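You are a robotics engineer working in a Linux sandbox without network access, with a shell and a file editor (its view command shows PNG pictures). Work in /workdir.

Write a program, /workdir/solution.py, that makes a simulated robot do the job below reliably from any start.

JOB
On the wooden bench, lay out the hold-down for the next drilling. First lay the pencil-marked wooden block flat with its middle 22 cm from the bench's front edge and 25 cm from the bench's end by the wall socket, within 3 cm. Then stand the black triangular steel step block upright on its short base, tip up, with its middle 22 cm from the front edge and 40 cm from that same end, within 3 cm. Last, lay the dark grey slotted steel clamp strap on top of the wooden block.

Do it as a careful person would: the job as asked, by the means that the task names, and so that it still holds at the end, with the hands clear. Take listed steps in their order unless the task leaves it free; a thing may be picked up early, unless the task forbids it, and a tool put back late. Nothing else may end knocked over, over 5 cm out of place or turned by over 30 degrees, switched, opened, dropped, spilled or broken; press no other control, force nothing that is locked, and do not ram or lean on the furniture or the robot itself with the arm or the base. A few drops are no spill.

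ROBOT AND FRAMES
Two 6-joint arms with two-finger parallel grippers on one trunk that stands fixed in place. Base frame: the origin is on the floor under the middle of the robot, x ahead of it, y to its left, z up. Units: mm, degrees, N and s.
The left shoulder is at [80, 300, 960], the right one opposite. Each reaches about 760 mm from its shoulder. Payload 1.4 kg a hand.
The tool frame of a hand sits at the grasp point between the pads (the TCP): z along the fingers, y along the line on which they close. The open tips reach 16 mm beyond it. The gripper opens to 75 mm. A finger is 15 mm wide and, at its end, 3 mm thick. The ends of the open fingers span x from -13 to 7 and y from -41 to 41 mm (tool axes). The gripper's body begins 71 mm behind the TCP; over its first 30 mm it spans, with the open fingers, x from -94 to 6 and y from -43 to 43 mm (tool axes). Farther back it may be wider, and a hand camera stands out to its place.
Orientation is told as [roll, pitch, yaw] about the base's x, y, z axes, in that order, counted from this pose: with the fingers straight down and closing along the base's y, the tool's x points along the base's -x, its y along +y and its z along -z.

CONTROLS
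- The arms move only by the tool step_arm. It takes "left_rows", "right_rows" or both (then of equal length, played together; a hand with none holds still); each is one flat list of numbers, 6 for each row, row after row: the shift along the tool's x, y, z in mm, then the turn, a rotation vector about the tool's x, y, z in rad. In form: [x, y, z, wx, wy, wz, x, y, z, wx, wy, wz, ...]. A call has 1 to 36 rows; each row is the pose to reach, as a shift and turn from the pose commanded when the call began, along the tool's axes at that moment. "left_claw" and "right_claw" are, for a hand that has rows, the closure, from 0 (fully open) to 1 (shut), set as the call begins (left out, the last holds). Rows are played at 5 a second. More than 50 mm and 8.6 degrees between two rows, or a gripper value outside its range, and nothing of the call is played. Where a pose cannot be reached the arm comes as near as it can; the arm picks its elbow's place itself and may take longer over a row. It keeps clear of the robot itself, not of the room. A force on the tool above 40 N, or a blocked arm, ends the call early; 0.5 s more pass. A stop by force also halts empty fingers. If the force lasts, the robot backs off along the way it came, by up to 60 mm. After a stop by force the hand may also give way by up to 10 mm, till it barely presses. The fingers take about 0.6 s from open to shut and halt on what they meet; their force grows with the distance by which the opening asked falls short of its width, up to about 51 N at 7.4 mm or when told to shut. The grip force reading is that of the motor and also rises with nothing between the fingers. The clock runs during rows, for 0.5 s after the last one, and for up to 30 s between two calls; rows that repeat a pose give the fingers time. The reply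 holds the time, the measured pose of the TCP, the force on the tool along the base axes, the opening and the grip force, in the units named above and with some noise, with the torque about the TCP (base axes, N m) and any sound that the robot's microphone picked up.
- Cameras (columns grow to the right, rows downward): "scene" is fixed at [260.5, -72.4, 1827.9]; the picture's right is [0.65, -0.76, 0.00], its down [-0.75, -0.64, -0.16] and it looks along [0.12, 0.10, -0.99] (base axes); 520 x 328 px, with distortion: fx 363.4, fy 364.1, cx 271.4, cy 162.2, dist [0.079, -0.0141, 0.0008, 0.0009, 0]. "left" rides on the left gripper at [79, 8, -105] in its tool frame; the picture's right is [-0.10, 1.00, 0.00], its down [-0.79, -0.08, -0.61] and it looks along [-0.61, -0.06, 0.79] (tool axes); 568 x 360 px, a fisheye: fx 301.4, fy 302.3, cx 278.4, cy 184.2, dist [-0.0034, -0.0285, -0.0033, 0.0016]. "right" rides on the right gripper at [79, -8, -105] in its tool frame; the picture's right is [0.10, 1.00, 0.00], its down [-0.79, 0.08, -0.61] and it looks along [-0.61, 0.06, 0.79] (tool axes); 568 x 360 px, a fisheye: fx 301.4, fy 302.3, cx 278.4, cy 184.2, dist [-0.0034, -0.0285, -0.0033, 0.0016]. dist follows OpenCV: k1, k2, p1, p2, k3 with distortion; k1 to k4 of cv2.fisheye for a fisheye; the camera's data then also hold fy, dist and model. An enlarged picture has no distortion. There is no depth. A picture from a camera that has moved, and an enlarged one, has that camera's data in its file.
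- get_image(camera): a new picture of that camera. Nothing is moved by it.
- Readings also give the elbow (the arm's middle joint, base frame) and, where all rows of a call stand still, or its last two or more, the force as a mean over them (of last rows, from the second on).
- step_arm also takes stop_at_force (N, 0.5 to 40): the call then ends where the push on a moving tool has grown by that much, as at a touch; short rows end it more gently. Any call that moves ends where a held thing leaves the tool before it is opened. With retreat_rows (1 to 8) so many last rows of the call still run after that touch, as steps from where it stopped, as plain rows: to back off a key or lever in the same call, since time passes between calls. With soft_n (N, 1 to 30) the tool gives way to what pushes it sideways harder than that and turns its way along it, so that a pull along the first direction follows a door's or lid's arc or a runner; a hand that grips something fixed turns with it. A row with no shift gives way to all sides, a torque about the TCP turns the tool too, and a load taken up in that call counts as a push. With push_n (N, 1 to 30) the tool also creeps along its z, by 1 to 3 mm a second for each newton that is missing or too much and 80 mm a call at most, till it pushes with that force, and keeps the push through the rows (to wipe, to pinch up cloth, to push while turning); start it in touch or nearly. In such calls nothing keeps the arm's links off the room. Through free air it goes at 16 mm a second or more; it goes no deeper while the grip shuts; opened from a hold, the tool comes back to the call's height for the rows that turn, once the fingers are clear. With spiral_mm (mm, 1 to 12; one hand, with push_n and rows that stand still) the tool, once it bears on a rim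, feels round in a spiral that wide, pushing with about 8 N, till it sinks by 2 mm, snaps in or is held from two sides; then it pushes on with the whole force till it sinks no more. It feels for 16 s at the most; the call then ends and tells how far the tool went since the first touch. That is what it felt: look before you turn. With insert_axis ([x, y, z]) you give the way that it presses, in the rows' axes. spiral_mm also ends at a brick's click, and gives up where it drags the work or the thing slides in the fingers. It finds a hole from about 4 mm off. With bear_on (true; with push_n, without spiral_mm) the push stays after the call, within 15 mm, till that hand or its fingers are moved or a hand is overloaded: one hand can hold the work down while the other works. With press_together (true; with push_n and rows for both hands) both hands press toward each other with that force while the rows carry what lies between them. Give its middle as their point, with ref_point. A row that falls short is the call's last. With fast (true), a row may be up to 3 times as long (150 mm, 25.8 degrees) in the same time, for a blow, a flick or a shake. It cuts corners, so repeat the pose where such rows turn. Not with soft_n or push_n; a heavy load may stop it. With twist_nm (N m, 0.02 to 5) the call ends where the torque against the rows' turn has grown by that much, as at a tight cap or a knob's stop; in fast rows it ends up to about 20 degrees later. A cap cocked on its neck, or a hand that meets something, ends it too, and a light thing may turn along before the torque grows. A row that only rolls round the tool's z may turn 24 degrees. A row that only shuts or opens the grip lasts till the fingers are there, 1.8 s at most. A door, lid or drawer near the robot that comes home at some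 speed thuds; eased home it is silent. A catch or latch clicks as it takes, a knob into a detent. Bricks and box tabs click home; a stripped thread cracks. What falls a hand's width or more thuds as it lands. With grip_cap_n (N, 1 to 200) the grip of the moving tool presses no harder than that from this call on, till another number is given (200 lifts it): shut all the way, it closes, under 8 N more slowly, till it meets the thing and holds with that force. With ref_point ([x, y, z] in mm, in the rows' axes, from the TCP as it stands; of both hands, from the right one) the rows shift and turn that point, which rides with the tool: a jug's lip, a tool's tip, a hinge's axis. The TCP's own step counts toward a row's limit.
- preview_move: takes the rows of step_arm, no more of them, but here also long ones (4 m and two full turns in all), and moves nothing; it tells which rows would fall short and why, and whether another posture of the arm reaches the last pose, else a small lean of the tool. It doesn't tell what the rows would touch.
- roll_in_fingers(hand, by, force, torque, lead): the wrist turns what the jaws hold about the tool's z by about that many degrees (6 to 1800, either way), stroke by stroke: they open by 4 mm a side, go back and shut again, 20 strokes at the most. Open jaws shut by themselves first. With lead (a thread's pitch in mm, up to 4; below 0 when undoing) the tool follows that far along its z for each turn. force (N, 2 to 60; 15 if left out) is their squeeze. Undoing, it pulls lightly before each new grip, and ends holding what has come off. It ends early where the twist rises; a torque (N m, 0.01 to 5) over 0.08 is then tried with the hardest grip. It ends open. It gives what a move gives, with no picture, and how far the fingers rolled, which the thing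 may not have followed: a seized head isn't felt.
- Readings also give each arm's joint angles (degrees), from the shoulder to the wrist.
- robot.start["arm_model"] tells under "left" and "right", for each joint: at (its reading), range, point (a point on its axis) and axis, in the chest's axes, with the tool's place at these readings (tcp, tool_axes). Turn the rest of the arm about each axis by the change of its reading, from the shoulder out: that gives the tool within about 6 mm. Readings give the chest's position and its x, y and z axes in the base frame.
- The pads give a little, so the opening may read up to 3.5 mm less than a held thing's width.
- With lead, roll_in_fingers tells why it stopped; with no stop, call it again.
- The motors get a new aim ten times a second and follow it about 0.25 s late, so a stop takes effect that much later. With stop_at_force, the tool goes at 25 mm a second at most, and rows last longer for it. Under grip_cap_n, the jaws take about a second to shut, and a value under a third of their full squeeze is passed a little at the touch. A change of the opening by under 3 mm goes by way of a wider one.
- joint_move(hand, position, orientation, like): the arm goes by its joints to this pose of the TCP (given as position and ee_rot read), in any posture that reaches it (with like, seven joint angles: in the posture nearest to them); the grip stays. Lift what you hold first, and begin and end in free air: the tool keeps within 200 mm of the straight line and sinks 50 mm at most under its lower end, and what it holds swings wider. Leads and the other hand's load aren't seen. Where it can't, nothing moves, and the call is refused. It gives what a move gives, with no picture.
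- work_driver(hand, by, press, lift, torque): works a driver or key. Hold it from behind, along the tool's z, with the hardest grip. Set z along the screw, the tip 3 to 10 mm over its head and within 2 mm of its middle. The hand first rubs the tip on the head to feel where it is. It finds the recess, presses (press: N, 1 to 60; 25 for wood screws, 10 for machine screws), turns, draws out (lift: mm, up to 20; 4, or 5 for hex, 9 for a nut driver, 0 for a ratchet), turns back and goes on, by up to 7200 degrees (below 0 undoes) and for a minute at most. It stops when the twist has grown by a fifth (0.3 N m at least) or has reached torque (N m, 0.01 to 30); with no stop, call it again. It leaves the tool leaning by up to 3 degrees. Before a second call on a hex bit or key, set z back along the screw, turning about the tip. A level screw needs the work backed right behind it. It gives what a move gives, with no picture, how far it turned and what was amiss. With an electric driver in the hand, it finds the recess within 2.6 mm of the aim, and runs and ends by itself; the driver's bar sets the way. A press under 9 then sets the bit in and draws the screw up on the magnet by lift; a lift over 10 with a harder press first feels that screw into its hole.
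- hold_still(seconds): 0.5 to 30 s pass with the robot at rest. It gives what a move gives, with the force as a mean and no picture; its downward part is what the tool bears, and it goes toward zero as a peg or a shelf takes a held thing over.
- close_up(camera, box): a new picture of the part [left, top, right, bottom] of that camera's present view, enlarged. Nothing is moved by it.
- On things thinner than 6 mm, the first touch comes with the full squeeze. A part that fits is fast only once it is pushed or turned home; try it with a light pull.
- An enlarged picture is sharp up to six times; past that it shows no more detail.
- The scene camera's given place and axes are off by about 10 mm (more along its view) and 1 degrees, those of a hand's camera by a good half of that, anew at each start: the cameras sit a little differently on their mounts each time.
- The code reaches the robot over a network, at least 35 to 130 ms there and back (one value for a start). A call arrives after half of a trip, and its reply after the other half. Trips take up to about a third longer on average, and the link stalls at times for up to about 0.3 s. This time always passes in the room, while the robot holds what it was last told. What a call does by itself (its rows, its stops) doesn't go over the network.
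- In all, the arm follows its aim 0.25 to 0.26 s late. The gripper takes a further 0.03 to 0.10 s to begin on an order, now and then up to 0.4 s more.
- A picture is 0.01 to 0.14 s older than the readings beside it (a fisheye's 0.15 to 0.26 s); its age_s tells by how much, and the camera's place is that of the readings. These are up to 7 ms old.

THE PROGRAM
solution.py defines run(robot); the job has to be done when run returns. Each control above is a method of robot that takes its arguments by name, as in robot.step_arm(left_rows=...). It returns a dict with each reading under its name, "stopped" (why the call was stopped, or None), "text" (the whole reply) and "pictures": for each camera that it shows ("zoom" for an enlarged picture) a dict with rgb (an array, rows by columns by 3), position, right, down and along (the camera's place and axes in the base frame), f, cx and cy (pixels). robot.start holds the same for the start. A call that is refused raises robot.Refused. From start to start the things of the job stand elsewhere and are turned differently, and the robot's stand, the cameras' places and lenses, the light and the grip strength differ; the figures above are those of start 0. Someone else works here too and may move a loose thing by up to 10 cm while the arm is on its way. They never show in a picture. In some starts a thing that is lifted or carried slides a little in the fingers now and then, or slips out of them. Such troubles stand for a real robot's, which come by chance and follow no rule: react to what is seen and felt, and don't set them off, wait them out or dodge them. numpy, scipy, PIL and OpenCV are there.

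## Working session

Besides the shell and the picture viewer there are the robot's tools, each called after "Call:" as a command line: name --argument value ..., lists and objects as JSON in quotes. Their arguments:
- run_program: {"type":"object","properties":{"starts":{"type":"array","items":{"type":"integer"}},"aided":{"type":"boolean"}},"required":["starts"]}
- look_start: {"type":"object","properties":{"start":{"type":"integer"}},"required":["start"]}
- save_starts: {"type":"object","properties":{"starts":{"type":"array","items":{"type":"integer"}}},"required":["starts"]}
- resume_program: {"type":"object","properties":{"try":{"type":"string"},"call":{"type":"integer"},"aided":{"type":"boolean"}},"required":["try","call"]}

Start 0 reads:
t: 0.0
left_position: [305.9, 300.3, 887.0]
left_ee_rot: [0.3, 0.0, -0.3]
left_wrist_force: [0.4, -0.1, 0.2]
left_wrist_torque: [-0.01, -0.02, -0.02]
left_grip_width: 75.1
left_grasp_force: 0.0
left_joint angles: [0.2, 7.8, 0.0, 117.9, 54.3, 90.3, -0.1]
left_elbow: [116.0, 300.1, 1221.9]
right_position: [303.3, -301.9, 884.2]
right_ee_rot: [-0.2, 0.5, 0.0]
right_wrist_force: [-0.1, 0.2, 0.0]
right_wrist_torque: [0.0, -0.02, 0.02]
right_grip_width: 75.1
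right_grasp_force: 0.0
right_joint angles: [-0.2, 8.0, 0.0, 118.4, 54.1, 90.2, -0.3]
right_elbow: [116.8, -299.8, 1221.2]
chest position: [-0.1, 0.1, 959.8]
chest axes: [[1.0, 0.0, 0.0], [0.0, 1.0, 0.0], [0.0, 0.0, 1.0]]
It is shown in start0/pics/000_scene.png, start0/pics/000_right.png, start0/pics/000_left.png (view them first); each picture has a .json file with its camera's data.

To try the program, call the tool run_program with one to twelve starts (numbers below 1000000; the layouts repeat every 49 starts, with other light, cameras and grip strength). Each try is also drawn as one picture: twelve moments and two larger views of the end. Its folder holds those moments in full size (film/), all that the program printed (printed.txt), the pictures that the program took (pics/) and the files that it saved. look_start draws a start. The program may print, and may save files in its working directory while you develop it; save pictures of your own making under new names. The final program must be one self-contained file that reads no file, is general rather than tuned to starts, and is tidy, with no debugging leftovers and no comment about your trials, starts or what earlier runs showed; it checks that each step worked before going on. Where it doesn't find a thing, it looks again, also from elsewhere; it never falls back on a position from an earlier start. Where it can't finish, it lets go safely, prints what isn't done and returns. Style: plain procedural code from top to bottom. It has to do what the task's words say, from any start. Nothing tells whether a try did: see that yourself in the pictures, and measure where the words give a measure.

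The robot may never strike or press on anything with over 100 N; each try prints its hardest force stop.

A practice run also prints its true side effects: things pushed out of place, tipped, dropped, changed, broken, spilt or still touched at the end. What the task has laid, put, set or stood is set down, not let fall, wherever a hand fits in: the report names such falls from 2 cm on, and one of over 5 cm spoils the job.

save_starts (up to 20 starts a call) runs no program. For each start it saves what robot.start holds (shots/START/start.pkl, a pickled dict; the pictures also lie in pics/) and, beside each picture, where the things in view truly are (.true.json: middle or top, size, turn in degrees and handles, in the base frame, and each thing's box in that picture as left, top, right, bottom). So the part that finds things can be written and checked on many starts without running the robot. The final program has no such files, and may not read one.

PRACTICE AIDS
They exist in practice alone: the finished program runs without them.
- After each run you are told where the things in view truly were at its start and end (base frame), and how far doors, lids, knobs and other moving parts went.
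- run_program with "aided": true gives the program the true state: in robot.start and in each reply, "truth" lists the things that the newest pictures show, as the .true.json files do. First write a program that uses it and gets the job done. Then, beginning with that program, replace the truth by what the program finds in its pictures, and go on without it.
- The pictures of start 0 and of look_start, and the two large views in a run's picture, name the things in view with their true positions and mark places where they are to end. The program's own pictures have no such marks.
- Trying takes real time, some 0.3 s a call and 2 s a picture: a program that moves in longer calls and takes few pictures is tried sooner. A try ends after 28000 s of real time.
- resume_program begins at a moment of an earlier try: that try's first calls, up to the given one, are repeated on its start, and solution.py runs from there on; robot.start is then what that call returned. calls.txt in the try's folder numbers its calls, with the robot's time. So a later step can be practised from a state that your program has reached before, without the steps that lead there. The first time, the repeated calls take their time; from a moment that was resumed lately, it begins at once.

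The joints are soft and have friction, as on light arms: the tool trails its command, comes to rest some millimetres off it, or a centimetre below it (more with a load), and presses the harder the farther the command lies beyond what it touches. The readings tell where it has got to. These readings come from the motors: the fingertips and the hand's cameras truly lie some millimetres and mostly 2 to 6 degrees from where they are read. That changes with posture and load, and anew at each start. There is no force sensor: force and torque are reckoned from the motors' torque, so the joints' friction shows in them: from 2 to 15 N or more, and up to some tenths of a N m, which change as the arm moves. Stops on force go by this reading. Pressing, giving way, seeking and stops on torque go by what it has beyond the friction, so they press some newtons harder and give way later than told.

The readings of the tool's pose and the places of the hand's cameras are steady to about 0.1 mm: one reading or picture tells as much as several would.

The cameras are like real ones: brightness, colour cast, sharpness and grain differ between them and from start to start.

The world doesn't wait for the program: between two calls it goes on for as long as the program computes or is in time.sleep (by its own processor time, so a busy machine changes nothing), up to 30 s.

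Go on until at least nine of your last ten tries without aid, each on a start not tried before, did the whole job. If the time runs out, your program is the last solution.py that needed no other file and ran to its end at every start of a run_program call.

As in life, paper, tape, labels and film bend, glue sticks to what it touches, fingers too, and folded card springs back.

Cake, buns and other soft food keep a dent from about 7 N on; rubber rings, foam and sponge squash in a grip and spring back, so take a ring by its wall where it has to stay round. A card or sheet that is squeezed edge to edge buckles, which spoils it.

```bash
cd /workdir; ls -laR . | head -60; cat start0/pics/*.json; nproc; python3 -V; pip list 2>/dev/null
```

```text
.:
total 16
drwxr-xr-x  4 agent agent 4096 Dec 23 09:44 .
drwxr-xr-x 22 root  root  4096 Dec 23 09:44 ..
drwxr-xr-x  2 agent agent 4096 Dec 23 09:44 pics
drwxr-xr-x  3 agent agent 4096 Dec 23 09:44 start0

./pics:
total 8
drwxr-xr-x 2 agent agent 4096 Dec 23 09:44 .
drwxr-xr-x 4 agent agent 4096 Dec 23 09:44 ..

./start0:
total 12
drwxr-xr-x 3 agent agent 4096 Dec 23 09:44 .
drwxr-xr-x 4 agent agent 4096 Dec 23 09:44 ..
drwxr-xr-x 2 agent agent 4096 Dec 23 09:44 pics

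./start0/pics:
total 820
drwxr-xr-x 2 agent agent   4096 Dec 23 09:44 .
drwxr-xr-x 3 agent agent   4096 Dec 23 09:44 ..
-rw-r--r-- 1 agent agent    274 Jan  1  1970 000_left.json
-rw-r--r-- 1 agent agent 275626 Jan  1  1970 000_left.png
-rw-r--r-- 1 agent agent    275 Jan  1  1970 000_right.json
-rw-r--r-- 1 agent agent 245920 Jan  1  1970 000_right.png
-rw-r--r-- 1 agent agent    271 Jan  1  1970 000_scene.json
-rw-r--r-- 1 agent agent 287443 Jan  1  1970 000_scene.png
{"position": [225.7, 308.1, 993.6], "right": [0.1029, 0.9946, 0.0079], "down": [0.7864, -0.0863, 0.6117], "along": [0.6091, -0.0568, -0.7911], "f": 301.4, "cx": 278.4, "cy": 184.2, "fy": 302.3, "dist": [-0.0034, -0.0285, -0.0033, 0.0016], "model": "fisheye", "age_s": 0.188}{"position": [224.9, -309.1, 989.6], "right": [-0.0973, 0.9953, -0.0006], "down": [0.7928, 0.0778, 0.6045], "along": [0.6017, 0.0584, -0.7966], "f": 301.4, "cx": 278.4, "cy": 184.2, "fy": 302.3, "dist": [-0.0034, -0.0285, -0.0033, 0.0016], "model": "fisheye", "age_s": 0.216}{"position": [260.5, -72.4, 1827.9], "right": [0.6484, -0.7613, 0.0], "down": [-0.752, -0.6404, -0.1566], "along": [0.1192, 0.1015, -0.9877], "f": 363.4, "cx": 271.4, "cy": 162.2, "fy": 364.1, "dist": [0.079, -0.0141, 0.0008, 0.0009, 0], "model": "radial", "age_s": 0.09}2
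Python 3.13.15
```

View /workdir/start0/pics/000_scene.png

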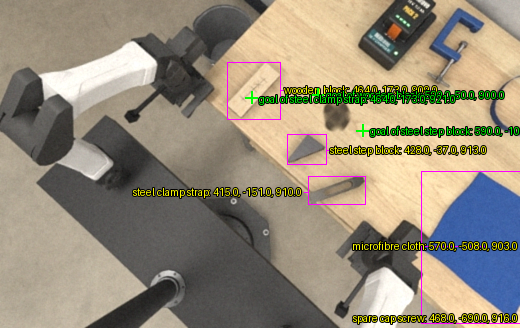

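View /workdir/start0/pics/000_right.png

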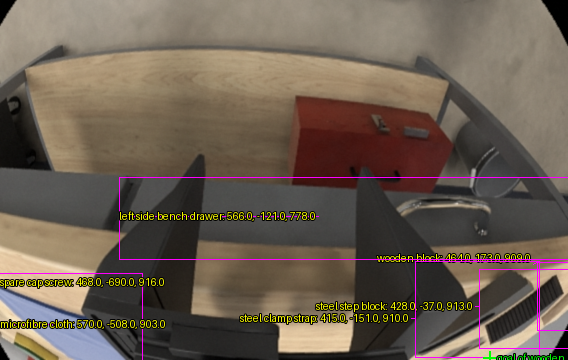

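View /workdir/start0/pics/000_left.png

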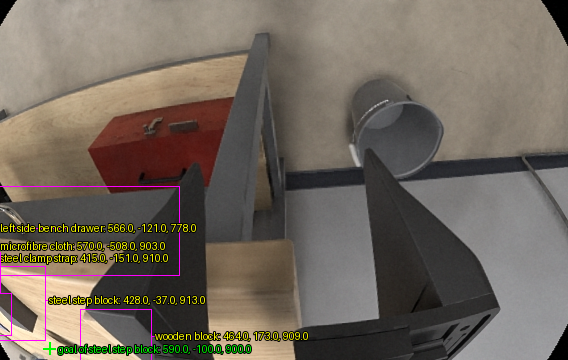

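Call:
save_starts --starts '[0,1,2,3,4,5,6,7,8,9,10,11,12,13,14,15,16,17,18,19]'

```text
shots/0: start.pkl, pics/000_scene.true.json, pics/000_right.true.json, pics/000_left.true.json
shots/1: start.pkl, pics/000_scene.true.json, pics/000_right.true.json, pics/000_left.true.json
shots/2: start.pkl, pics/000_scene.true.json, pics/000_right.true.json, pics/000_left.true.json
shots/3: start.pkl, pics/000_scene.true.json, pics/000_right.true.json, pics/000_left.true.json
shots/4: start.pkl, pics/000_scene.true.json, pics/000_right.true.json, pics/000_left.true.json
shots/5: start.pkl, pics/000_scene.true.json, pics/000_right.true.json, pics/000_left.true.json
shots/6: start.pkl, pics/000_scene.true.json, pics/000_right.true.json, pics/000_left.true.json
shots/7: start.pkl, pics/000_scene.true.json, pics/000_right.true.json, pics/000_left.true.json
shots/8: start.pkl, pics/000_scene.true.json, pics/000_right.true.json, pics/000_left.true.json
shots/9: start.pkl, pics/000_scene.true.json, pics/000_right.true.json, pics/000_left.true.json
shots/10: start.pkl, pics/000_scene.true.json, pics/000_right.true.json, pics/000_left.true.json
shots/11: start.pkl, pics/000_scene.true.json, pics/000_right.true.json, pics/000_left.true.json
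shots/12: start.pkl, pics/000_scene.true.json, pics/000_right.true.json, pics/000_left.true.json
shots/13: start.pkl, pics/000_scene.true.json, pics/000_right.true.json, pics/000_left.true.json
shots/14: start.pkl, pics/000_scene.true.json, pics/000_right.true.json, pics/000_left.true.json
shots/15: start.pkl, pics/000_scene.true.json, pics/000_right.true.json, pics/000_left.true.json
shots/16: start.pkl, pics/000_scene.true.json, pics/000_right.true.json, pics/000_left.true.json
shots/17: start.pkl, pics/000_scene.true.json, pics/000_right.true.json, pics/000_left.true.json
shots/18: start.pkl, pics/000_scene.true.json, pics/000_right.true.json, pics/000_left.true.json
shots/19: start.pkl, pics/000_scene.true.json, pics/000_right.true.json, pics/000_left.true.json
```

Call:
look_start --start 1

```text
t: 0.0
left_position: [302.7, 302.2, 889.3]
left_ee_rot: [0.2, 0.7, -0.1]
left_wrist_force: [0.3, -0.1, 0.8]
left_wrist_torque: [-0.01, -0.01, 0.01]
left_grip_width: 75.1
left_grasp_force: 0.1
left_joint angles: [-0.3, 7.7, 0.0, 117.7, 55.4, 90.2, -0.3]
left_elbow: [115.1, 300.0, 1221.9]
right_position: [305.7, -301.6, 884.2]
right_ee_rot: [0.0, -0.1, 0.0]
right_wrist_force: [0.4, -0.8, -0.7]
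right_wrist_torque: [0.02, -0.01, -0.01]
right_grip_width: 75.1
right_grasp_force: 0.0
right_joint angles: [-0.3, 8.0, 0.0, 118.4, 53.6, 90.0, -0.3]
right_elbow: [116.8, -300.1, 1221.1]
chest position: [-0.0, -0.0, 960.3]
chest axes: [[1.0, 0.0, 0.0], [0.0, 1.0, 0.0], [0.0, 0.0, 1.0]]
pictures: runs/002_start1/pics/000_scene.png, runs/002_start1/pics/000_right.png, runs/002_start1/pics/000_left.png
```

```bash
cd /workdir; ls shots/0 shots/0/pics; cat shots/0/pics/000_scene.true.json; echo; cat shots/0/pics/000_right.true.json; echo; python3 -c "
import pickle
s=pickle.load(open('shots/0/start.pkl','rb'))
for k,v in s.items():
    if k=='pictures':
        for c,p in v.items():
            print(c,{a:(b if a!='rgb' else b.shape) for a,b in p.items()})
    else: print(repr(k),repr(v))
"; python3 -c "import cv2,scipy,numpy;print(cv2.__version__,scipy.__version__,numpy.__version__)"; free -g
```

```text
shots/0:
pics
start.pkl

shots/0/pics:
000_left.json
000_left.png
000_left.true.json
000_right.json
000_right.png
000_right.true.json
000_scene.json
000_scene.png
000_scene.true.json
{"time_s": 0.0, "things": [{"name": "wooden block", "centre": [464.0, 173.0, 909.0], "size": [150.0, 50.0, 18.0], "yaw": 0.0, "tilt": 0, "foot_top_z": [900.0, 918.0], "box": [227, 62, 280, 119]}, {"name": "side bench top", "top": [693.0, -450.0, 900.0], "size": [1488.0, 638.0], "yaw": -90.0}, {"name": "steel step block", "centre": [428.0, -37.0, 913.0], "size": [25.0, 56.0, 84.0], "yaw": -176.0, "tilt": 90, "foot_top_z": [900.0, 925.0], "box": [287, 134, 326, 164]}, {"name": "steel clamp strap", "centre": [415.0, -151.0, 910.0], "size": [27.0, 144.0, 20.0], "yaw": -118.0, "tilt": 0, "foot_top_z": [900.0, 920.0], "box": [308, 176, 365, 204]}, {"name": "left side bench drawer", "centre": [566.0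, -121.0, 778.0], "handles": [[384.0, -121.0, 798.0]], "moves": "slides", "axis": [-1.0, 0.0, 0.0], "now": 0.0, "shut_open": [0.0, 415.0]}, {"name": "microfibre cloth", "centre": [570.0, -508.0, 903.0], "corners": [[684.0, -383.0, 903.0], [440.0, -395.0, 904.0], [451.0, -642.0, 903.0], [694.0, -629.0, 904.0]], "top_z": 905.0, "own_corners": [[451.0, -642.0, 903.0], [694.0, -629.0, 904.0], [684.0, -383.0, 903.0], [440.0, -395.0, 904.0]], "lies_open": 1.0, "box": [421, 171, 548, 323]}, {"name": "spare cap screw", "centre": [468.0, -690.0, 916.0], "size": [19.0, 18.0, 33.0], "yaw": 0.0, "tilt": 180, "foot_top_z": [900.0, 933.0], "box": [530, 327, 547, 337]}]}
{"time_s": 0.0, "things": [{"name": "wooden block", "centre": [464.0, 173.0, 909.0], "size": [150.0, 50.0, 18.0], "yaw": 0.0, "tilt": 0, "foot_top_z": [900.0, 918.0], "box": [537, 262, 595, 330]}, {"name": "side bench top", "top": [693.0, -450.0, 900.0], "size": [1488.0, 638.0], "yaw": -90.0}, {"name": "steel step block", "centre": [428.0, -37.0, 913.0], "size": [25.0, 56.0, 84.0], "yaw": -176.0, "tilt": 90, "foot_top_z": [900.0, 925.0], "box": [479, 269, 569, 348]}, {"name": "steel clamp strap", "centre": [415.0, -151.0, 910.0], "size": [27.0, 144.0, 20.0], "yaw": -118.0, "tilt": 0, "foot_top_z": [900.0, 920.0], "box": [415, 261, 539, 357]}, {"name": "left side bench drawer", "centre": [566.0, -121.0, 778.0], "handles": [[384.0, -121.0, 798.0]], "moves": "slides", "axis": [-1.0, 0.0, 0.0], "now": 0.0, "shut_open": [0.0, 415.0], "box": [119, 177, 578, 259]}, {"name": "microfibre cloth", "centre": [570.0, -508.0, 903.0], "corners": [[684.0, -383.0, 903.0], [440.0, -395.0, 904.0], [451.0, -642.0, 903.0], [694.0, -629.0, 904.0]], "top_z": 905.0, "own_corners": [[451.0, -642.0, 903.0], [694.0, -629.0, 904.0], [684.0, -383.0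, 903.0], [440.0, -395.0, 904.0]], "lies_open": 1.0, "box": [-23, 273, 142, 380]}, {"name": "spare cap screw", "centre": [468.0, -690.0, 916.0], "size": [19.0, 18.0, 33.0], "yaw": 0.0, "tilt": 180, "foot_top_z": [900.0, 933.0], "box": [-37, 266, -21, 297]}]}
'stopped' None
'text' 't: 0.0\nleft_position: [305.9, 300.3, 887.0]\nleft_ee_rot: [0.3, 0.0, -0.3]\nleft_wrist_force: [0.4, -0.1, 0.2]\nleft_wrist_torque: [-0.01, -0.02, -0.02]\nleft_grip_width: 75.1\nleft_grasp_force: 0.0\nleft_joint angles: [0.2, 7.8, 0.0, 117.9, 54.3, 90.3, -0.1]\nleft_elbow: [116.0, 300.1, 1221.9]\nright_position: [303.3, -301.9, 884.2]\nright_ee_rot: [-0.2, 0.5, 0.0]\nright_wrist_force: [-0.1, 0.2, 0.0]\nright_wrist_torque: [0.0, -0.02, 0.02]\nright_grip_width: 75.1\nright_grasp_force: 0.0\nright_joint angles: [-0.2, 8.0, 0.0, 118.4, 54.1, 90.2, -0.3]\nright_elbow: [116.8, -299.8, 1221.2]\nchest position: [-0.1, 0.1, 959.8]\nchest axes: [[1.0, 0.0, 0.0], [0.0, 1.0, 0.0], [0.0, 0.0, 1.0]]'
't' 0.0
'left_position' [305.9, 300.3, 887.0]
'left_ee_rot' [0.3, 0.0, -0.3]
'left_wrist_force' [0.4, -0.1, 0.2]
'left_wrist_torque' [-0.01, -0.02, -0.02]
'left_grip_width' 75.1
'left_grasp_force' 0.0
'left_joint angles' [0.2, 7.8, 0.0, 117.9, 54.3, 90.3, -0.1]
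'left_elbow' [116.0, 300.1, 1221.9]
'right_position' [303.3, -301.9, 884.2]
'right_ee_rot' [-0.2, 0.5, 0.0]
'right_wrist_force' [-0.1, 0.2, 0.0]
'right_wrist_torque' [0.0, -0.02, 0.02]
'right_grip_width' 75.1
'right_grasp_force' 0.0
'right_joint angles' [-0.2, 8.0, 0.0, 118.4, 54.1, 90.2, -0.3]
'right_elbow' [116.8, -299.8, 1221.2]
'chest position' [-0.1, 0.1, 959.8]
'chest axes' [[1.0, 0.0, 0.0], [0.0, 1.0, 0.0], [0.0, 0.0, 1.0]]
scene {'position': array([ 260.5,  -72.4, 1827.9]), 'right': array([ 0.6484, -0.7613,  0.    ]), 'down': array([-0.752 , -0.6404, -0.1566]), 'along': array([ 0.1192,  0.1015, -0.9877]), 'f': 363.4, 'cx': 271.4, 'cy': 162.2, 'fy': 364.1, 'dist': array([ 0.079 , -0.0141,  0.0008,  0.0009,  0.    ]), 'model': 'radial', 'age_s': 0.09, 'rgb': (328, 520, 3)}
right {'position': array([ 224.9, -309.1,  989.6]), 'right': array([-9.730e-02,  9.953e-01, -6.000e-04]), 'down': array([0.7928, 0.0778, 0.6045]), 'along': array([ 0.6017,  0.0584, -0.7966]), 'f': 301.4, 'cx': 278.4, 'cy': 184.2, 'fy': 302.3, 'dist': array([-0.0034, -0.0285, -0.0033,  0.0016]), 'model': 'fisheye', 'age_s': 0.216, 'rgb': (360, 568, 3)}
left {'position': array([225.7, 308.1, 993.6]), 'right': array([0.1029, 0.9946, 0.0079]), 'down': array([ 0.7864, -0.0863,  0.6117]), 'along': array([ 0.6091, -0.0568, -0.7911]), 'f': 301.4, 'cx': 278.4, 'cy': 184.2, 'fy': 302.3, 'dist': array([-0.0034, -0.0285, -0.0033,  0.0016]), 'model': 'fisheye', 'age_s': 0.188, 'rgb': (360, 568, 3)}
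'arm_model' {'left': {'at': [0.16, 7.77, 0.0, 117.89, 54.31, 90.33, -0.13], 'range': [[-148.0, 173.0], [-88.0, 118.0], [0.0, 0.0], [2.0, 175.0], [-88.0, 88.0], [2.0, 178.0], [-118.0, 118.0]], 'point': [[60.0, 300.0, -40.9], [80.0, 299.9, 0.0], [80.0, 299.9, 0.0], [115.7, 299.8, 261.6], [349.7, 299.2, 167.5], [389.3, 299.1, 93.5], [349.8, 299.4, 58.2]], 'axis': [[0.0, 0.0, -1.0], [0.0027, 1.0, 0.0], [0.0, 0.0, 0.0], [0.0027, 1.0, 0.0], [0.0027, 1.0, 0.0], [1.0, -0.0027, 0.0006], [-0.0006, -0.0058, 1.0]], 'slides': [False, False, False, False, False, False, False], 'tcp': [305.9, 300.4, -72.8], 'tool_axes': [[-1.0, 0.0051, -0.0006], [0.0051, 1.0, 0.0058], [0.0006, 0.0058, -1.0]]}, 'right': {'at': [-0.24, 8.02, 0.0, 118.42, 54.09, 90.21, -0.26], 'range': [[-148.0, 173.0], [-88.0, 118.0], [0.0, 0.0], [2.0, 175.0], [-88.0, 88.0], [2.0, 178.0], [-118.0, 118.0]], 'point': [[60.0, -300.0, -40.9], [80.0, -300.1, 0.0], [80.0, -300.1, 0.0], [116.8, -300.2, 261.4], [349.6, -301.2, 164.2], [388.4, -301.4, 89.8], [348.6, -301.4, 54.9]], 'axis': [[0.0, 0.0, 1.0], [0.0042, 1.0, 0.0], [0.0, 0.0, 0.0], [0.0042, 1.0, 0.0], [0.0042, 1.0, 0.0], [-1.0, 0.0042, 0.0093], [-0.0093, -0.0037, -1.0]], 'slides': [False, False, False, False, False, False, False], 'tcp': [303.3, -301.9, -75.7], 'tool_axes': [[-1.0, -0.0004, 0.0093], [-0.0004, 1.0, -0.0037], [-0.0093, -0.0037, -1.0]]}}
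4.12.0 1.16.1 2.3.5
               total        used        free      shared  buff/cache   available
Mem:               3           0           3           0           0           3
Swap:              0           0           0
```

Call:
save_starts --starts '[20,21,22,23,24,25,26,27,28,29,30,31,32,33,34,35,36,37,38,39]'

```text
shots/20: start.pkl, pics/000_scene.true.json, pics/000_right.true.json, pics/000_left.true.json
shots/21: start.pkl, pics/000_scene.true.json, pics/000_right.true.json, pics/000_left.true.json
shots/22: start.pkl, pics/000_scene.true.json, pics/000_right.true.json, pics/000_left.true.json
shots/23: start.pkl, pics/000_scene.true.json, pics/000_right.true.json, pics/000_left.true.json
shots/24: start.pkl, pics/000_scene.true.json, pics/000_right.true.json, pics/000_left.true.json
shots/25: start.pkl, pics/000_scene.true.json, pics/000_right.true.json, pics/000_left.true.json
shots/26: start.pkl, pics/000_scene.true.json, pics/000_right.true.json, pics/000_left.true.json
shots/27: start.pkl, pics/000_scene.true.json, pics/000_right.true.json, pics/000_left.true.json
shots/28: start.pkl, pics/000_scene.true.json, pics/000_right.true.json, pics/000_left.true.json
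shots/29: start.pkl, pics/000_scene.true.json, pics/000_right.true.json, pics/000_left.true.json
shots/30: start.pkl, pics/000_scene.true.json, pics/000_right.true.json, pics/000_left.true.json
shots/31: start.pkl, pics/000_scene.true.json, pics/000_right.true.json, pics/000_left.true.json
shots/32: start.pkl, pics/000_scene.true.json, pics/000_right.true.json, pics/000_left.true.json
shots/33: start.pkl, pics/000_scene.true.json, pics/000_right.true.json, pics/000_left.true.json
shots/34: start.pkl, pics/000_scene.true.json, pics/000_right.true.json, pics/000_left.true.json
shots/35: start.pkl, pics/000_scene.true.json, pics/000_right.true.json, pics/000_left.true.json
shots/36: start.pkl, pics/000_scene.true.json, pics/000_right.true.json, pics/000_left.true.json
shots/37: start.pkl, pics/000_scene.true.json, pics/000_right.true.json, pics/000_left.true.json
shots/38: start.pkl, pics/000_scene.true.json, pics/000_right.true.json, pics/000_left.true.json
shots/39: start.pkl, pics/000_scene.true.json, pics/000_right.true.json, pics/000_left.true.json
```

```bash
cd /workdir; cat > tools_show.py <<'E'
import json,sys
for i in range(40):
    t=json.load(open(f'shots/{i}/pics/000_scene.true.json'))['things']
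    c=json.load(open(f'shots/{i}/pics/000_scene.json'))
    s=f'{i}: '
    for x in t:
        n=x['name']
        if n in('wooden block','steel step block','steel clamp strap'):
            s+=f"{n[-5:]} {[int(v) for v in x['centre']]} {[int(v) for v in x['size']]} y{x['yaw']:.0f} t{x['tilt']} | "
        elif 'bench top' in n: s+=f"top {x['top']} {x['size']} {x['yaw']} | "
    print(s)
    print('     ',[x['name'] for x in t if x['name'] not in('wooden block','steel step block','steel clamp strap','side bench top')], c['position'],c['f'])
E
python3 tools_show.py
python3 -c "
import cv2,numpy as np
for k in range(0,40,12):
    ims=[cv2.imread(f'shots/{i}/pics/000_scene.png') if i<40 else np.zeros((328,520,3),np.uint8) for i in range(k,k+12)]
    for i,im in enumerate(ims): cv2.putText(im,str(k+i),(5,25),0,0.9,(0,0,255),2)
    print([im.shape for im in ims])
    cv2.imwrite(f'/tmp/m{k}.png',np.vstack([np.hstack(ims[j:j+3]) for j in range(0,12,3)]))
"
```

```text
0: block [464, 173, 909] [150, 50, 18] y0 t0 | top [693.0, -450.0, 900.0] [1488.0, 638.0] -90.0 | block [428, -37, 913] [25, 56, 84] y-176 t90 | strap [415, -151, 910] [27, 144, 20] y-118 t0 | 
      ['left side bench drawer', 'microfibre cloth', 'spare cap screw'] [260.5, -72.4, 1827.9] 363.4
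1: block [576, 277, 909] [150, 50, 18] y0 t0 | top [743.0, -400.0, 900.0] [1488.0, 638.0] -90.0 | block [478, 13, 913] [25, 56, 84] y-176 t90 | strap [507, -242, 910] [27, 144, 20] y-126 t0 | 
      ['microfibre cloth', 'spare cap screw', 'left side bench drawer'] [326.9, -113.1, 1860.0] 288.1
2: block [505, 312, 909] [150, 50, 18] y0 t0 | top [693.0, -400.0, 900.0] [1488.0, 638.0] -90.0 | block [428, 13, 913] [25, 56, 84] y-176 t90 | strap [628, -230, 910] [27, 144, 20] y75 t0 | 
      ['microfibre cloth', 'left side bench drawer', 'spare cap screw'] [671.0, 162.7, 1829.5] 352.5
3: block [482, 156, 909] [150, 50, 18] y0 t0 | top [693.0, -500.0, 900.0] [1488.0, 638.0] -90.0 | block [428, -87, 913] [25, 56, 84] y-176 t90 | strap [653, -328, 910] [27, 144, 20] y134 t0 | 
      ['left side bench drawer', 'microfibre cloth'] [237.2, -29.4, 1853.5] 370.6
4: block [454, 205, 909] [150, 50, 18] y0 t0 | top [693.0, -450.0, 900.0] [1488.0, 638.0] -90.0 | block [428, -37, 913] [25, 56, 84] y-176 t90 | strap [570, -226, 910] [27, 144, 20] y-57 t0 | 
      ['left side bench drawer', 'microfibre cloth', 'spare cap screw'] [459.1, -33.3, 1846.2] 349.0
5: block [467, 116, 909] [150, 50, 18] y0 t0 | top [693.0, -450.0, 900.0] [1488.0, 638.0] -90.0 | block [428, -37, 913] [25, 56, 84] y-176 t90 | strap [487, -348, 910] [27, 144, 20] y-95 t0 | 
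      ['left side bench drawer', 'microfibre cloth', 'spare cap screw'] [425.7, 152.1, 1849.5] 377.9
6: block [477, 163, 909] [150, 50, 18] y0 t0 | top [693.0, -400.0, 900.0] [1488.0, 638.0] -90.0 | block [428, 13, 913] [25, 56, 84] y-176 t90 | strap [503, -179, 910] [27, 144, 20] y143 t0 | 
      ['microfibre cloth', 'left side bench drawer', 'spare cap screw'] [87.3, -85.4, 2148.8] 441.8
7: block [548, 147, 909] [150, 50, 18] y0 t0 | top [743.0, -500.0, 900.0] [1488.0, 638.0] -90.0 | block [478, -87, 913] [25, 56, 84] y-176 t90 | strap [567, -345, 910] [27, 144, 20] y-150 t0 | 
      ['left side bench drawer', 'microfibre cloth'] [233.7, 183.8, 1822.2] 318.7
8: block [547, 231, 909] [150, 50, 18] y0 t0 | top [743.0, -500.0, 900.0] [1488.0, 638.0] -90.0 | block [478, -87, 913] [25, 56, 84] y-176 t90 | strap [472, -206, 910] [27, 144, 20] y176 t0 | 
      ['left side bench drawer', 'microfibre cloth'] [578.1, 157.7, 1825.4] 326.9
9: block [517, 20, 909] [150, 50, 18] y0 t0 | top [693.0, -500.0, 900.0] [1488.0, 638.0] -90.0 | block [428, -87, 913] [25, 56, 84] y-176 t90 | strap [535, -205, 910] [27, 144, 20] y-90 t0 | 
      ['left side bench drawer', 'microfibre cloth'] [703.7, -46.5, 1782.5] 440.5
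10: block [463, 170, 909] [150, 50, 18] y0 t0 | top [693.0, -400.0, 900.0] [1488.0, 638.0] -90.0 | block [428, 13, 913] [25, 56, 84] y-176 t90 | strap [458, -217, 910] [27, 144, 20] y72 t0 | 
      ['microfibre cloth', 'left side bench drawer', 'spare cap screw'] [312.1, 240.6, 1803.3] 390.6
11: block [336, 146, 909] [150, 50, 18] y45 t0 | top [950.0, -182.0, 900.0] [1488.0, 638.0] -45.0 | block [471, -77, 913] [25, 56, 84] y-131 t90 | strap [548, -114, 910] [27, 144, 20] y117 t0 | 
      ['battery charger cord', 'left side bench drawer', 'pack two catch', 'battery charger', 'battery charger plug', 'drill battery'] [278.8, 156.0, 1873.1] 359.7
12: block [555, 308, 909] [150, 50, 18] y0 t0 | top [743.0, -400.0, 900.0] [1488.0, 638.0] -90.0 | block [478, 13, 913] [25, 56, 84] y-176 t90 | strap [582, -264, 910] [27, 144, 20] y113 t0 | 
      ['microfibre cloth', 'spare cap screw', 'left side bench drawer'] [507.0, 72.7, 1875.3] 248.6
13: block [473, 144, 909] [150, 50, 18] y0 t0 | top [693.0, -500.0, 900.0] [1488.0, 638.0] -90.0 | block [428, -87, 913] [25, 56, 84] y-176 t90 | strap [496, -328, 910] [27, 144, 20] y-109 t0 | 
      ['left side bench drawer', 'microfibre cloth'] [521.9, 263.1, 1794.2] 360.4
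14: block [500, 152, 909] [150, 50, 18] y0 t0 | top [693.0, -450.0, 900.0] [1488.0, 638.0] -90.0 | block [428, -37, 913] [25, 56, 84] y-176 t90 | strap [628, -297, 910] [27, 144, 20] y-42 t0 | 
      ['left side bench drawer', 'microfibre cloth', 'spare cap screw'] [435.0, -98.1, 1878.1] 373.0
15: block [519, 158, 909] [150, 50, 18] y0 t0 | top [693.0, -450.0, 900.0] [1488.0, 638.0] -90.0 | block [428, -37, 913] [25, 56, 84] y-176 t90 | strap [598, -238, 910] [27, 144, 20] y28 t0 | 
      ['left side bench drawer', 'microfibre cloth', 'spare cap screw'] [180.9, -116.8, 1808.4] 441.8
16: block [439, 67, 909] [150, 50, 18] y0 t0 | top [643.0, -500.0, 900.0] [1488.0, 638.0] -90.0 | block [378, -87, 913] [25, 56, 84] y-176 t90 | strap [614, -249, 910] [27, 144, 20] y48 t0 | 
      ['microfibre cloth', 'spare cap screw'] [480.3, -182.9, 1907.3] 328.5
17: block [521, 88, 909] [150, 50, 18] y0 t0 | top [693.0, -500.0, 900.0] [1488.0, 638.0] -90.0 | block [428, -87, 913] [25, 56, 84] y-176 t90 | strap [550, -229, 910] [27, 144, 20] y109 t0 | 
      ['left side bench drawer', 'microfibre cloth'] [172.5, 91.1, 1805.6] 441.8
18: block [556, 191, 909] [150, 50, 18] y0 t0 | top [743.0, -500.0, 900.0] [1488.0, 638.0] -90.0 | block [478, -87, 913] [25, 56, 84] y-176 t90 | strap [579, -253, 910] [27, 144, 20] y-129 t0 | 
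      ['left side bench drawer', 'microfibre cloth'] [194.1, -174.5, 1799.2] 370.3
19: block [477, 206, 909] [150, 50, 18] y0 t0 | top [643.0, -500.0, 900.0] [1488.0, 638.0] -90.0 | block [378, -87, 913] [25, 56, 84] y-176 t90 | strap [578, -321, 910] [27, 144, 20] y169 t0 | 
      ['microfibre cloth', 'spare cap screw'] [153.9, 96.5, 1855.8] 313.3
20: block [505, 222, 909] [150, 50, 18] y0 t0 | top [743.0, -450.0, 900.0] [1488.0, 638.0] -90.0 | block [478, -37, 913] [25, 56, 84] y-176 t90 | strap [571, -190, 910] [27, 144, 20] y76 t0 | 
      ['left side bench drawer', 'microfibre cloth', 'spare cap screw'] [215.9, 65.6, 1824.6] 396.1
21: block [463, 110, 909] [150, 50, 18] y0 t0 | top [643.0, -500.0, 900.0] [1488.0, 638.0] -90.0 | block [378, -87, 913] [25, 56, 84] y-176 t90 | strap [533, -360, 910] [27, 144, 20] y-31 t0 | 
      ['microfibre cloth', 'spare cap screw'] [189.1, 54.6, 1875.9] 300.7
22: block [488, 272, 909] [150, 50, 18] y0 t0 | top [693.0, -450.0, 900.0] [1488.0, 638.0] -90.0 | block [428, -37, 913] [25, 56, 84] y-176 t90 | strap [575, -263, 910] [27, 144, 20] y162 t0 | 
      ['left side bench drawer', 'microfibre cloth'] [221.8, -201.0, 1825.6] 346.0
23: block [479, 83, 909] [150, 50, 18] y0 t0 | top [693.0, -450.0, 900.0] [1488.0, 638.0] -90.0 | block [428, -37, 913] [25, 56, 84] y-176 t90 | strap [442, -255, 910] [27, 144, 20] y-150 t0 | 
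      ['microfibre cloth', 'left side bench drawer', 'spare cap screw'] [593.6, 220.4, 1787.1] 395.9
24: block [511, 94, 909] [150, 50, 18] y0 t0 | top [693.0, -500.0, 900.0] [1488.0, 638.0] -90.0 | block [428, -87, 913] [25, 56, 84] y-176 t90 | strap [423, -248, 910] [27, 144, 20] y65 t0 | 
      ['left side bench drawer', 'microfibre cloth'] [152.2, 58.8, 1803.6] 441.8
25: block [597, 193, 909] [150, 50, 18] y0 t0 | top [793.0, -350.0, 900.0] [1488.0, 638.0] -90.0 | block [528, 63, 913] [25, 56, 84] y-176 t90 | strap [517, -198, 910] [27, 144, 20] y-51 t0 | 
      ['microfibre cloth', 'spare cap screw', 'left side bench drawer'] [364.6, -50.5, 1832.2] 311.7
26: block [471, 134, 909] [150, 50, 18] y0 t0 | top [693.0, -500.0, 900.0] [1488.0, 638.0] -90.0 | block [428, -87, 913] [25, 56, 84] y-176 t90 | strap [548, -258, 910] [27, 144, 20] y108 t0 | 
      ['left side bench drawer', 'microfibre cloth'] [211.4, -86.6, 1816.3] 441.8
27: block [473, 243, 909] [150, 50, 18] y0 t0 | top [693.0, -450.0, 900.0] [1488.0, 638.0] -90.0 | block [428, -37, 913] [25, 56, 84] y-176 t90 | strap [647, -261, 910] [27, 144, 20] y-177 t0 | 
      ['left side bench drawer', 'microfibre cloth', 'spare cap screw'] [432.1, -217.2, 1861.1] 332.3
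28: block [462, 196, 909] [150, 50, 18] y0 t0 | top [693.0, -400.0, 900.0] [1488.0, 638.0] -90.0 | block [428, 13, 913] [25, 56, 84] y-176 t90 | strap [546, -183, 910] [27, 144, 20] y-109 t0 | 
      ['microfibre cloth', 'left side bench drawer', 'spare cap screw'] [161.4, 160.4, 1790.5] 372.5
29: block [501, 67, 909] [150, 50, 18] y0 t0 | top [693.0, -450.0, 900.0] [1488.0, 638.0] -90.0 | block [428, -37, 913] [25, 56, 84] y-176 t90 | strap [406, -157, 910] [27, 144, 20] y167 t0 | 
      ['left side bench drawer', 'microfibre cloth', 'spare cap screw'] [252.6, -39.5, 1827.9] 421.3
30: block [507, 227, 909] [150, 50, 18] y0 t0 | top [693.0, -450.0, 900.0] [1488.0, 638.0] -90.0 | block [428, -37, 913] [25, 56, 84] y-176 t90 | strap [622, -223, 910] [27, 144, 20] y-178 t0 | 
      ['microfibre cloth', 'left side bench drawer', 'spare cap screw'] [159.7, -168.3, 1804.1] 385.6
31: block [538, 82, 909] [150, 50, 18] y0 t0 | top [743.0, -500.0, 900.0] [1488.0, 638.0] -90.0 | block [478, -87, 913] [25, 56, 84] y-176 t90 | strap [607, -372, 910] [27, 144, 20] y-115 t0 | 
      ['left side bench drawer', 'microfibre cloth'] [211.3, 29.5, 1843.3] 392.6
32: block [523, 140, 909] [150, 50, 18] y0 t0 | top [693.0, -450.0, 900.0] [1488.0, 638.0] -90.0 | block [428, -37, 913] [25, 56, 84] y-176 t90 | strap [392, -190, 910] [27, 144, 20] y4 t0 | 
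      ['left side bench drawer', 'microfibre cloth', 'spare cap screw'] [267.3, 95.0, 1825.8] 377.1
33: block [478, 13, 909] [150, 50, 18] y0 t0 | top [643.0, -500.0, 900.0] [1488.0, 638.0] -90.0 | block [378, -87, 913] [25, 56, 84] y-176 t90 | strap [493, -236, 910] [27, 144, 20] y-96 t0 | 
      ['microfibre cloth', 'spare cap screw'] [389.8, -155.4, 1900.3] 394.7
34: block [470, 112, 909] [150, 50, 18] y0 t0 | top [693.0, -500.0, 900.0] [1488.0, 638.0] -90.0 | block [428, -87, 913] [25, 56, 84] y-176 t90 | strap [474, -292, 910] [27, 144, 20] y101 t0 | 
      ['left side bench drawer', 'microfibre cloth'] [351.5, -71.7, 1837.5] 417.5
35: block [471, 175, 909] [150, 50, 18] y0 t0 | top [693.0, -450.0, 900.0] [1488.0, 638.0] -90.0 | block [428, -37, 913] [25, 56, 84] y-176 t90 | strap [441, -163, 910] [27, 144, 20] y87 t0 | 
      ['left side bench drawer', 'microfibre cloth', 'spare cap screw'] [614.4, -220.4, 1775.7] 406.6
36: block [569, 54, 909] [150, 50, 18] y0 t0 | top [743.0, -450.0, 900.0] [1488.0, 638.0] -90.0 | block [478, -37, 913] [25, 56, 84] y-176 t90 | strap [463, -231, 910] [27, 144, 20] y-169 t0 | 
      ['left side bench drawer', 'microfibre cloth', 'spare cap screw'] [623.6, 177.5, 1808.3] 404.6
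37: block [517, 112, 909] [150, 50, 18] y0 t0 | top [693.0, -450.0, 900.0] [1488.0, 638.0] -90.0 | block [428, -37, 913] [25, 56, 84] y-176 t90 | strap [611, -265, 910] [27, 144, 20] y-62 t0 | 
      ['left side bench drawer', 'microfibre cloth', 'spare cap screw'] [39.3, -4.4, 2138.3] 441.8
38: block [518, 176, 909] [150, 50, 18] y0 t0 | top [693.0, -400.0, 900.0] [1488.0, 638.0] -90.0 | block [428, 13, 913] [25, 56, 84] y-176 t90 | strap [441, -212, 910] [27, 144, 20] y-142 t0 | 
      ['microfibre cloth', 'left side bench drawer', 'spare cap screw'] [146.2, -80.5, 2162.1] 441.8
39: block [550, 148, 909] [150, 50, 18] y0 t0 | top [743.0, -450.0, 900.0] [1488.0, 638.0] -90.0 | block [478, -37, 913] [25, 56, 84] y-176 t90 | strap [516, -254, 910] [27, 144, 20] y-128 t0 | 
      ['left side bench drawer', 'microfibre cloth', 'spare cap screw'] [154.2, 121.3, 1798.5] 358.5
[(328, 520, 3), (328, 520, 3), (328, 520, 3), (328, 520, 3), (328, 520, 3), (328, 520, 3), (328, 520, 3), (328, 520, 3), (328, 520, 3), (328, 520, 3), (328, 520, 3), (328, 520, 3)]
[(328, 520, 3), (328, 520, 3), (328, 520, 3), (328, 520, 3), (328, 520, 3), (328, 520, 3), (328, 520, 3), (328, 520, 3), (328, 520, 3), (328, 520, 3), (328, 520, 3), (328, 520, 3)]
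[(328, 520, 3), (328, 520, 3), (328, 520, 3), (328, 520, 3), (328, 520, 3), (328, 520, 3), (328, 520, 3), (328, 520, 3), (328, 520, 3), (328, 520, 3), (328, 520, 3), (328, 520, 3)]
[(328, 520, 3), (328, 520, 3), (328, 520, 3), (328, 520, 3), (328, 520, 3), (328, 520, 3), (328, 520, 3), (328, 520, 3), (328, 520, 3), (328, 520, 3), (328, 520, 3), (328, 520, 3)]
```

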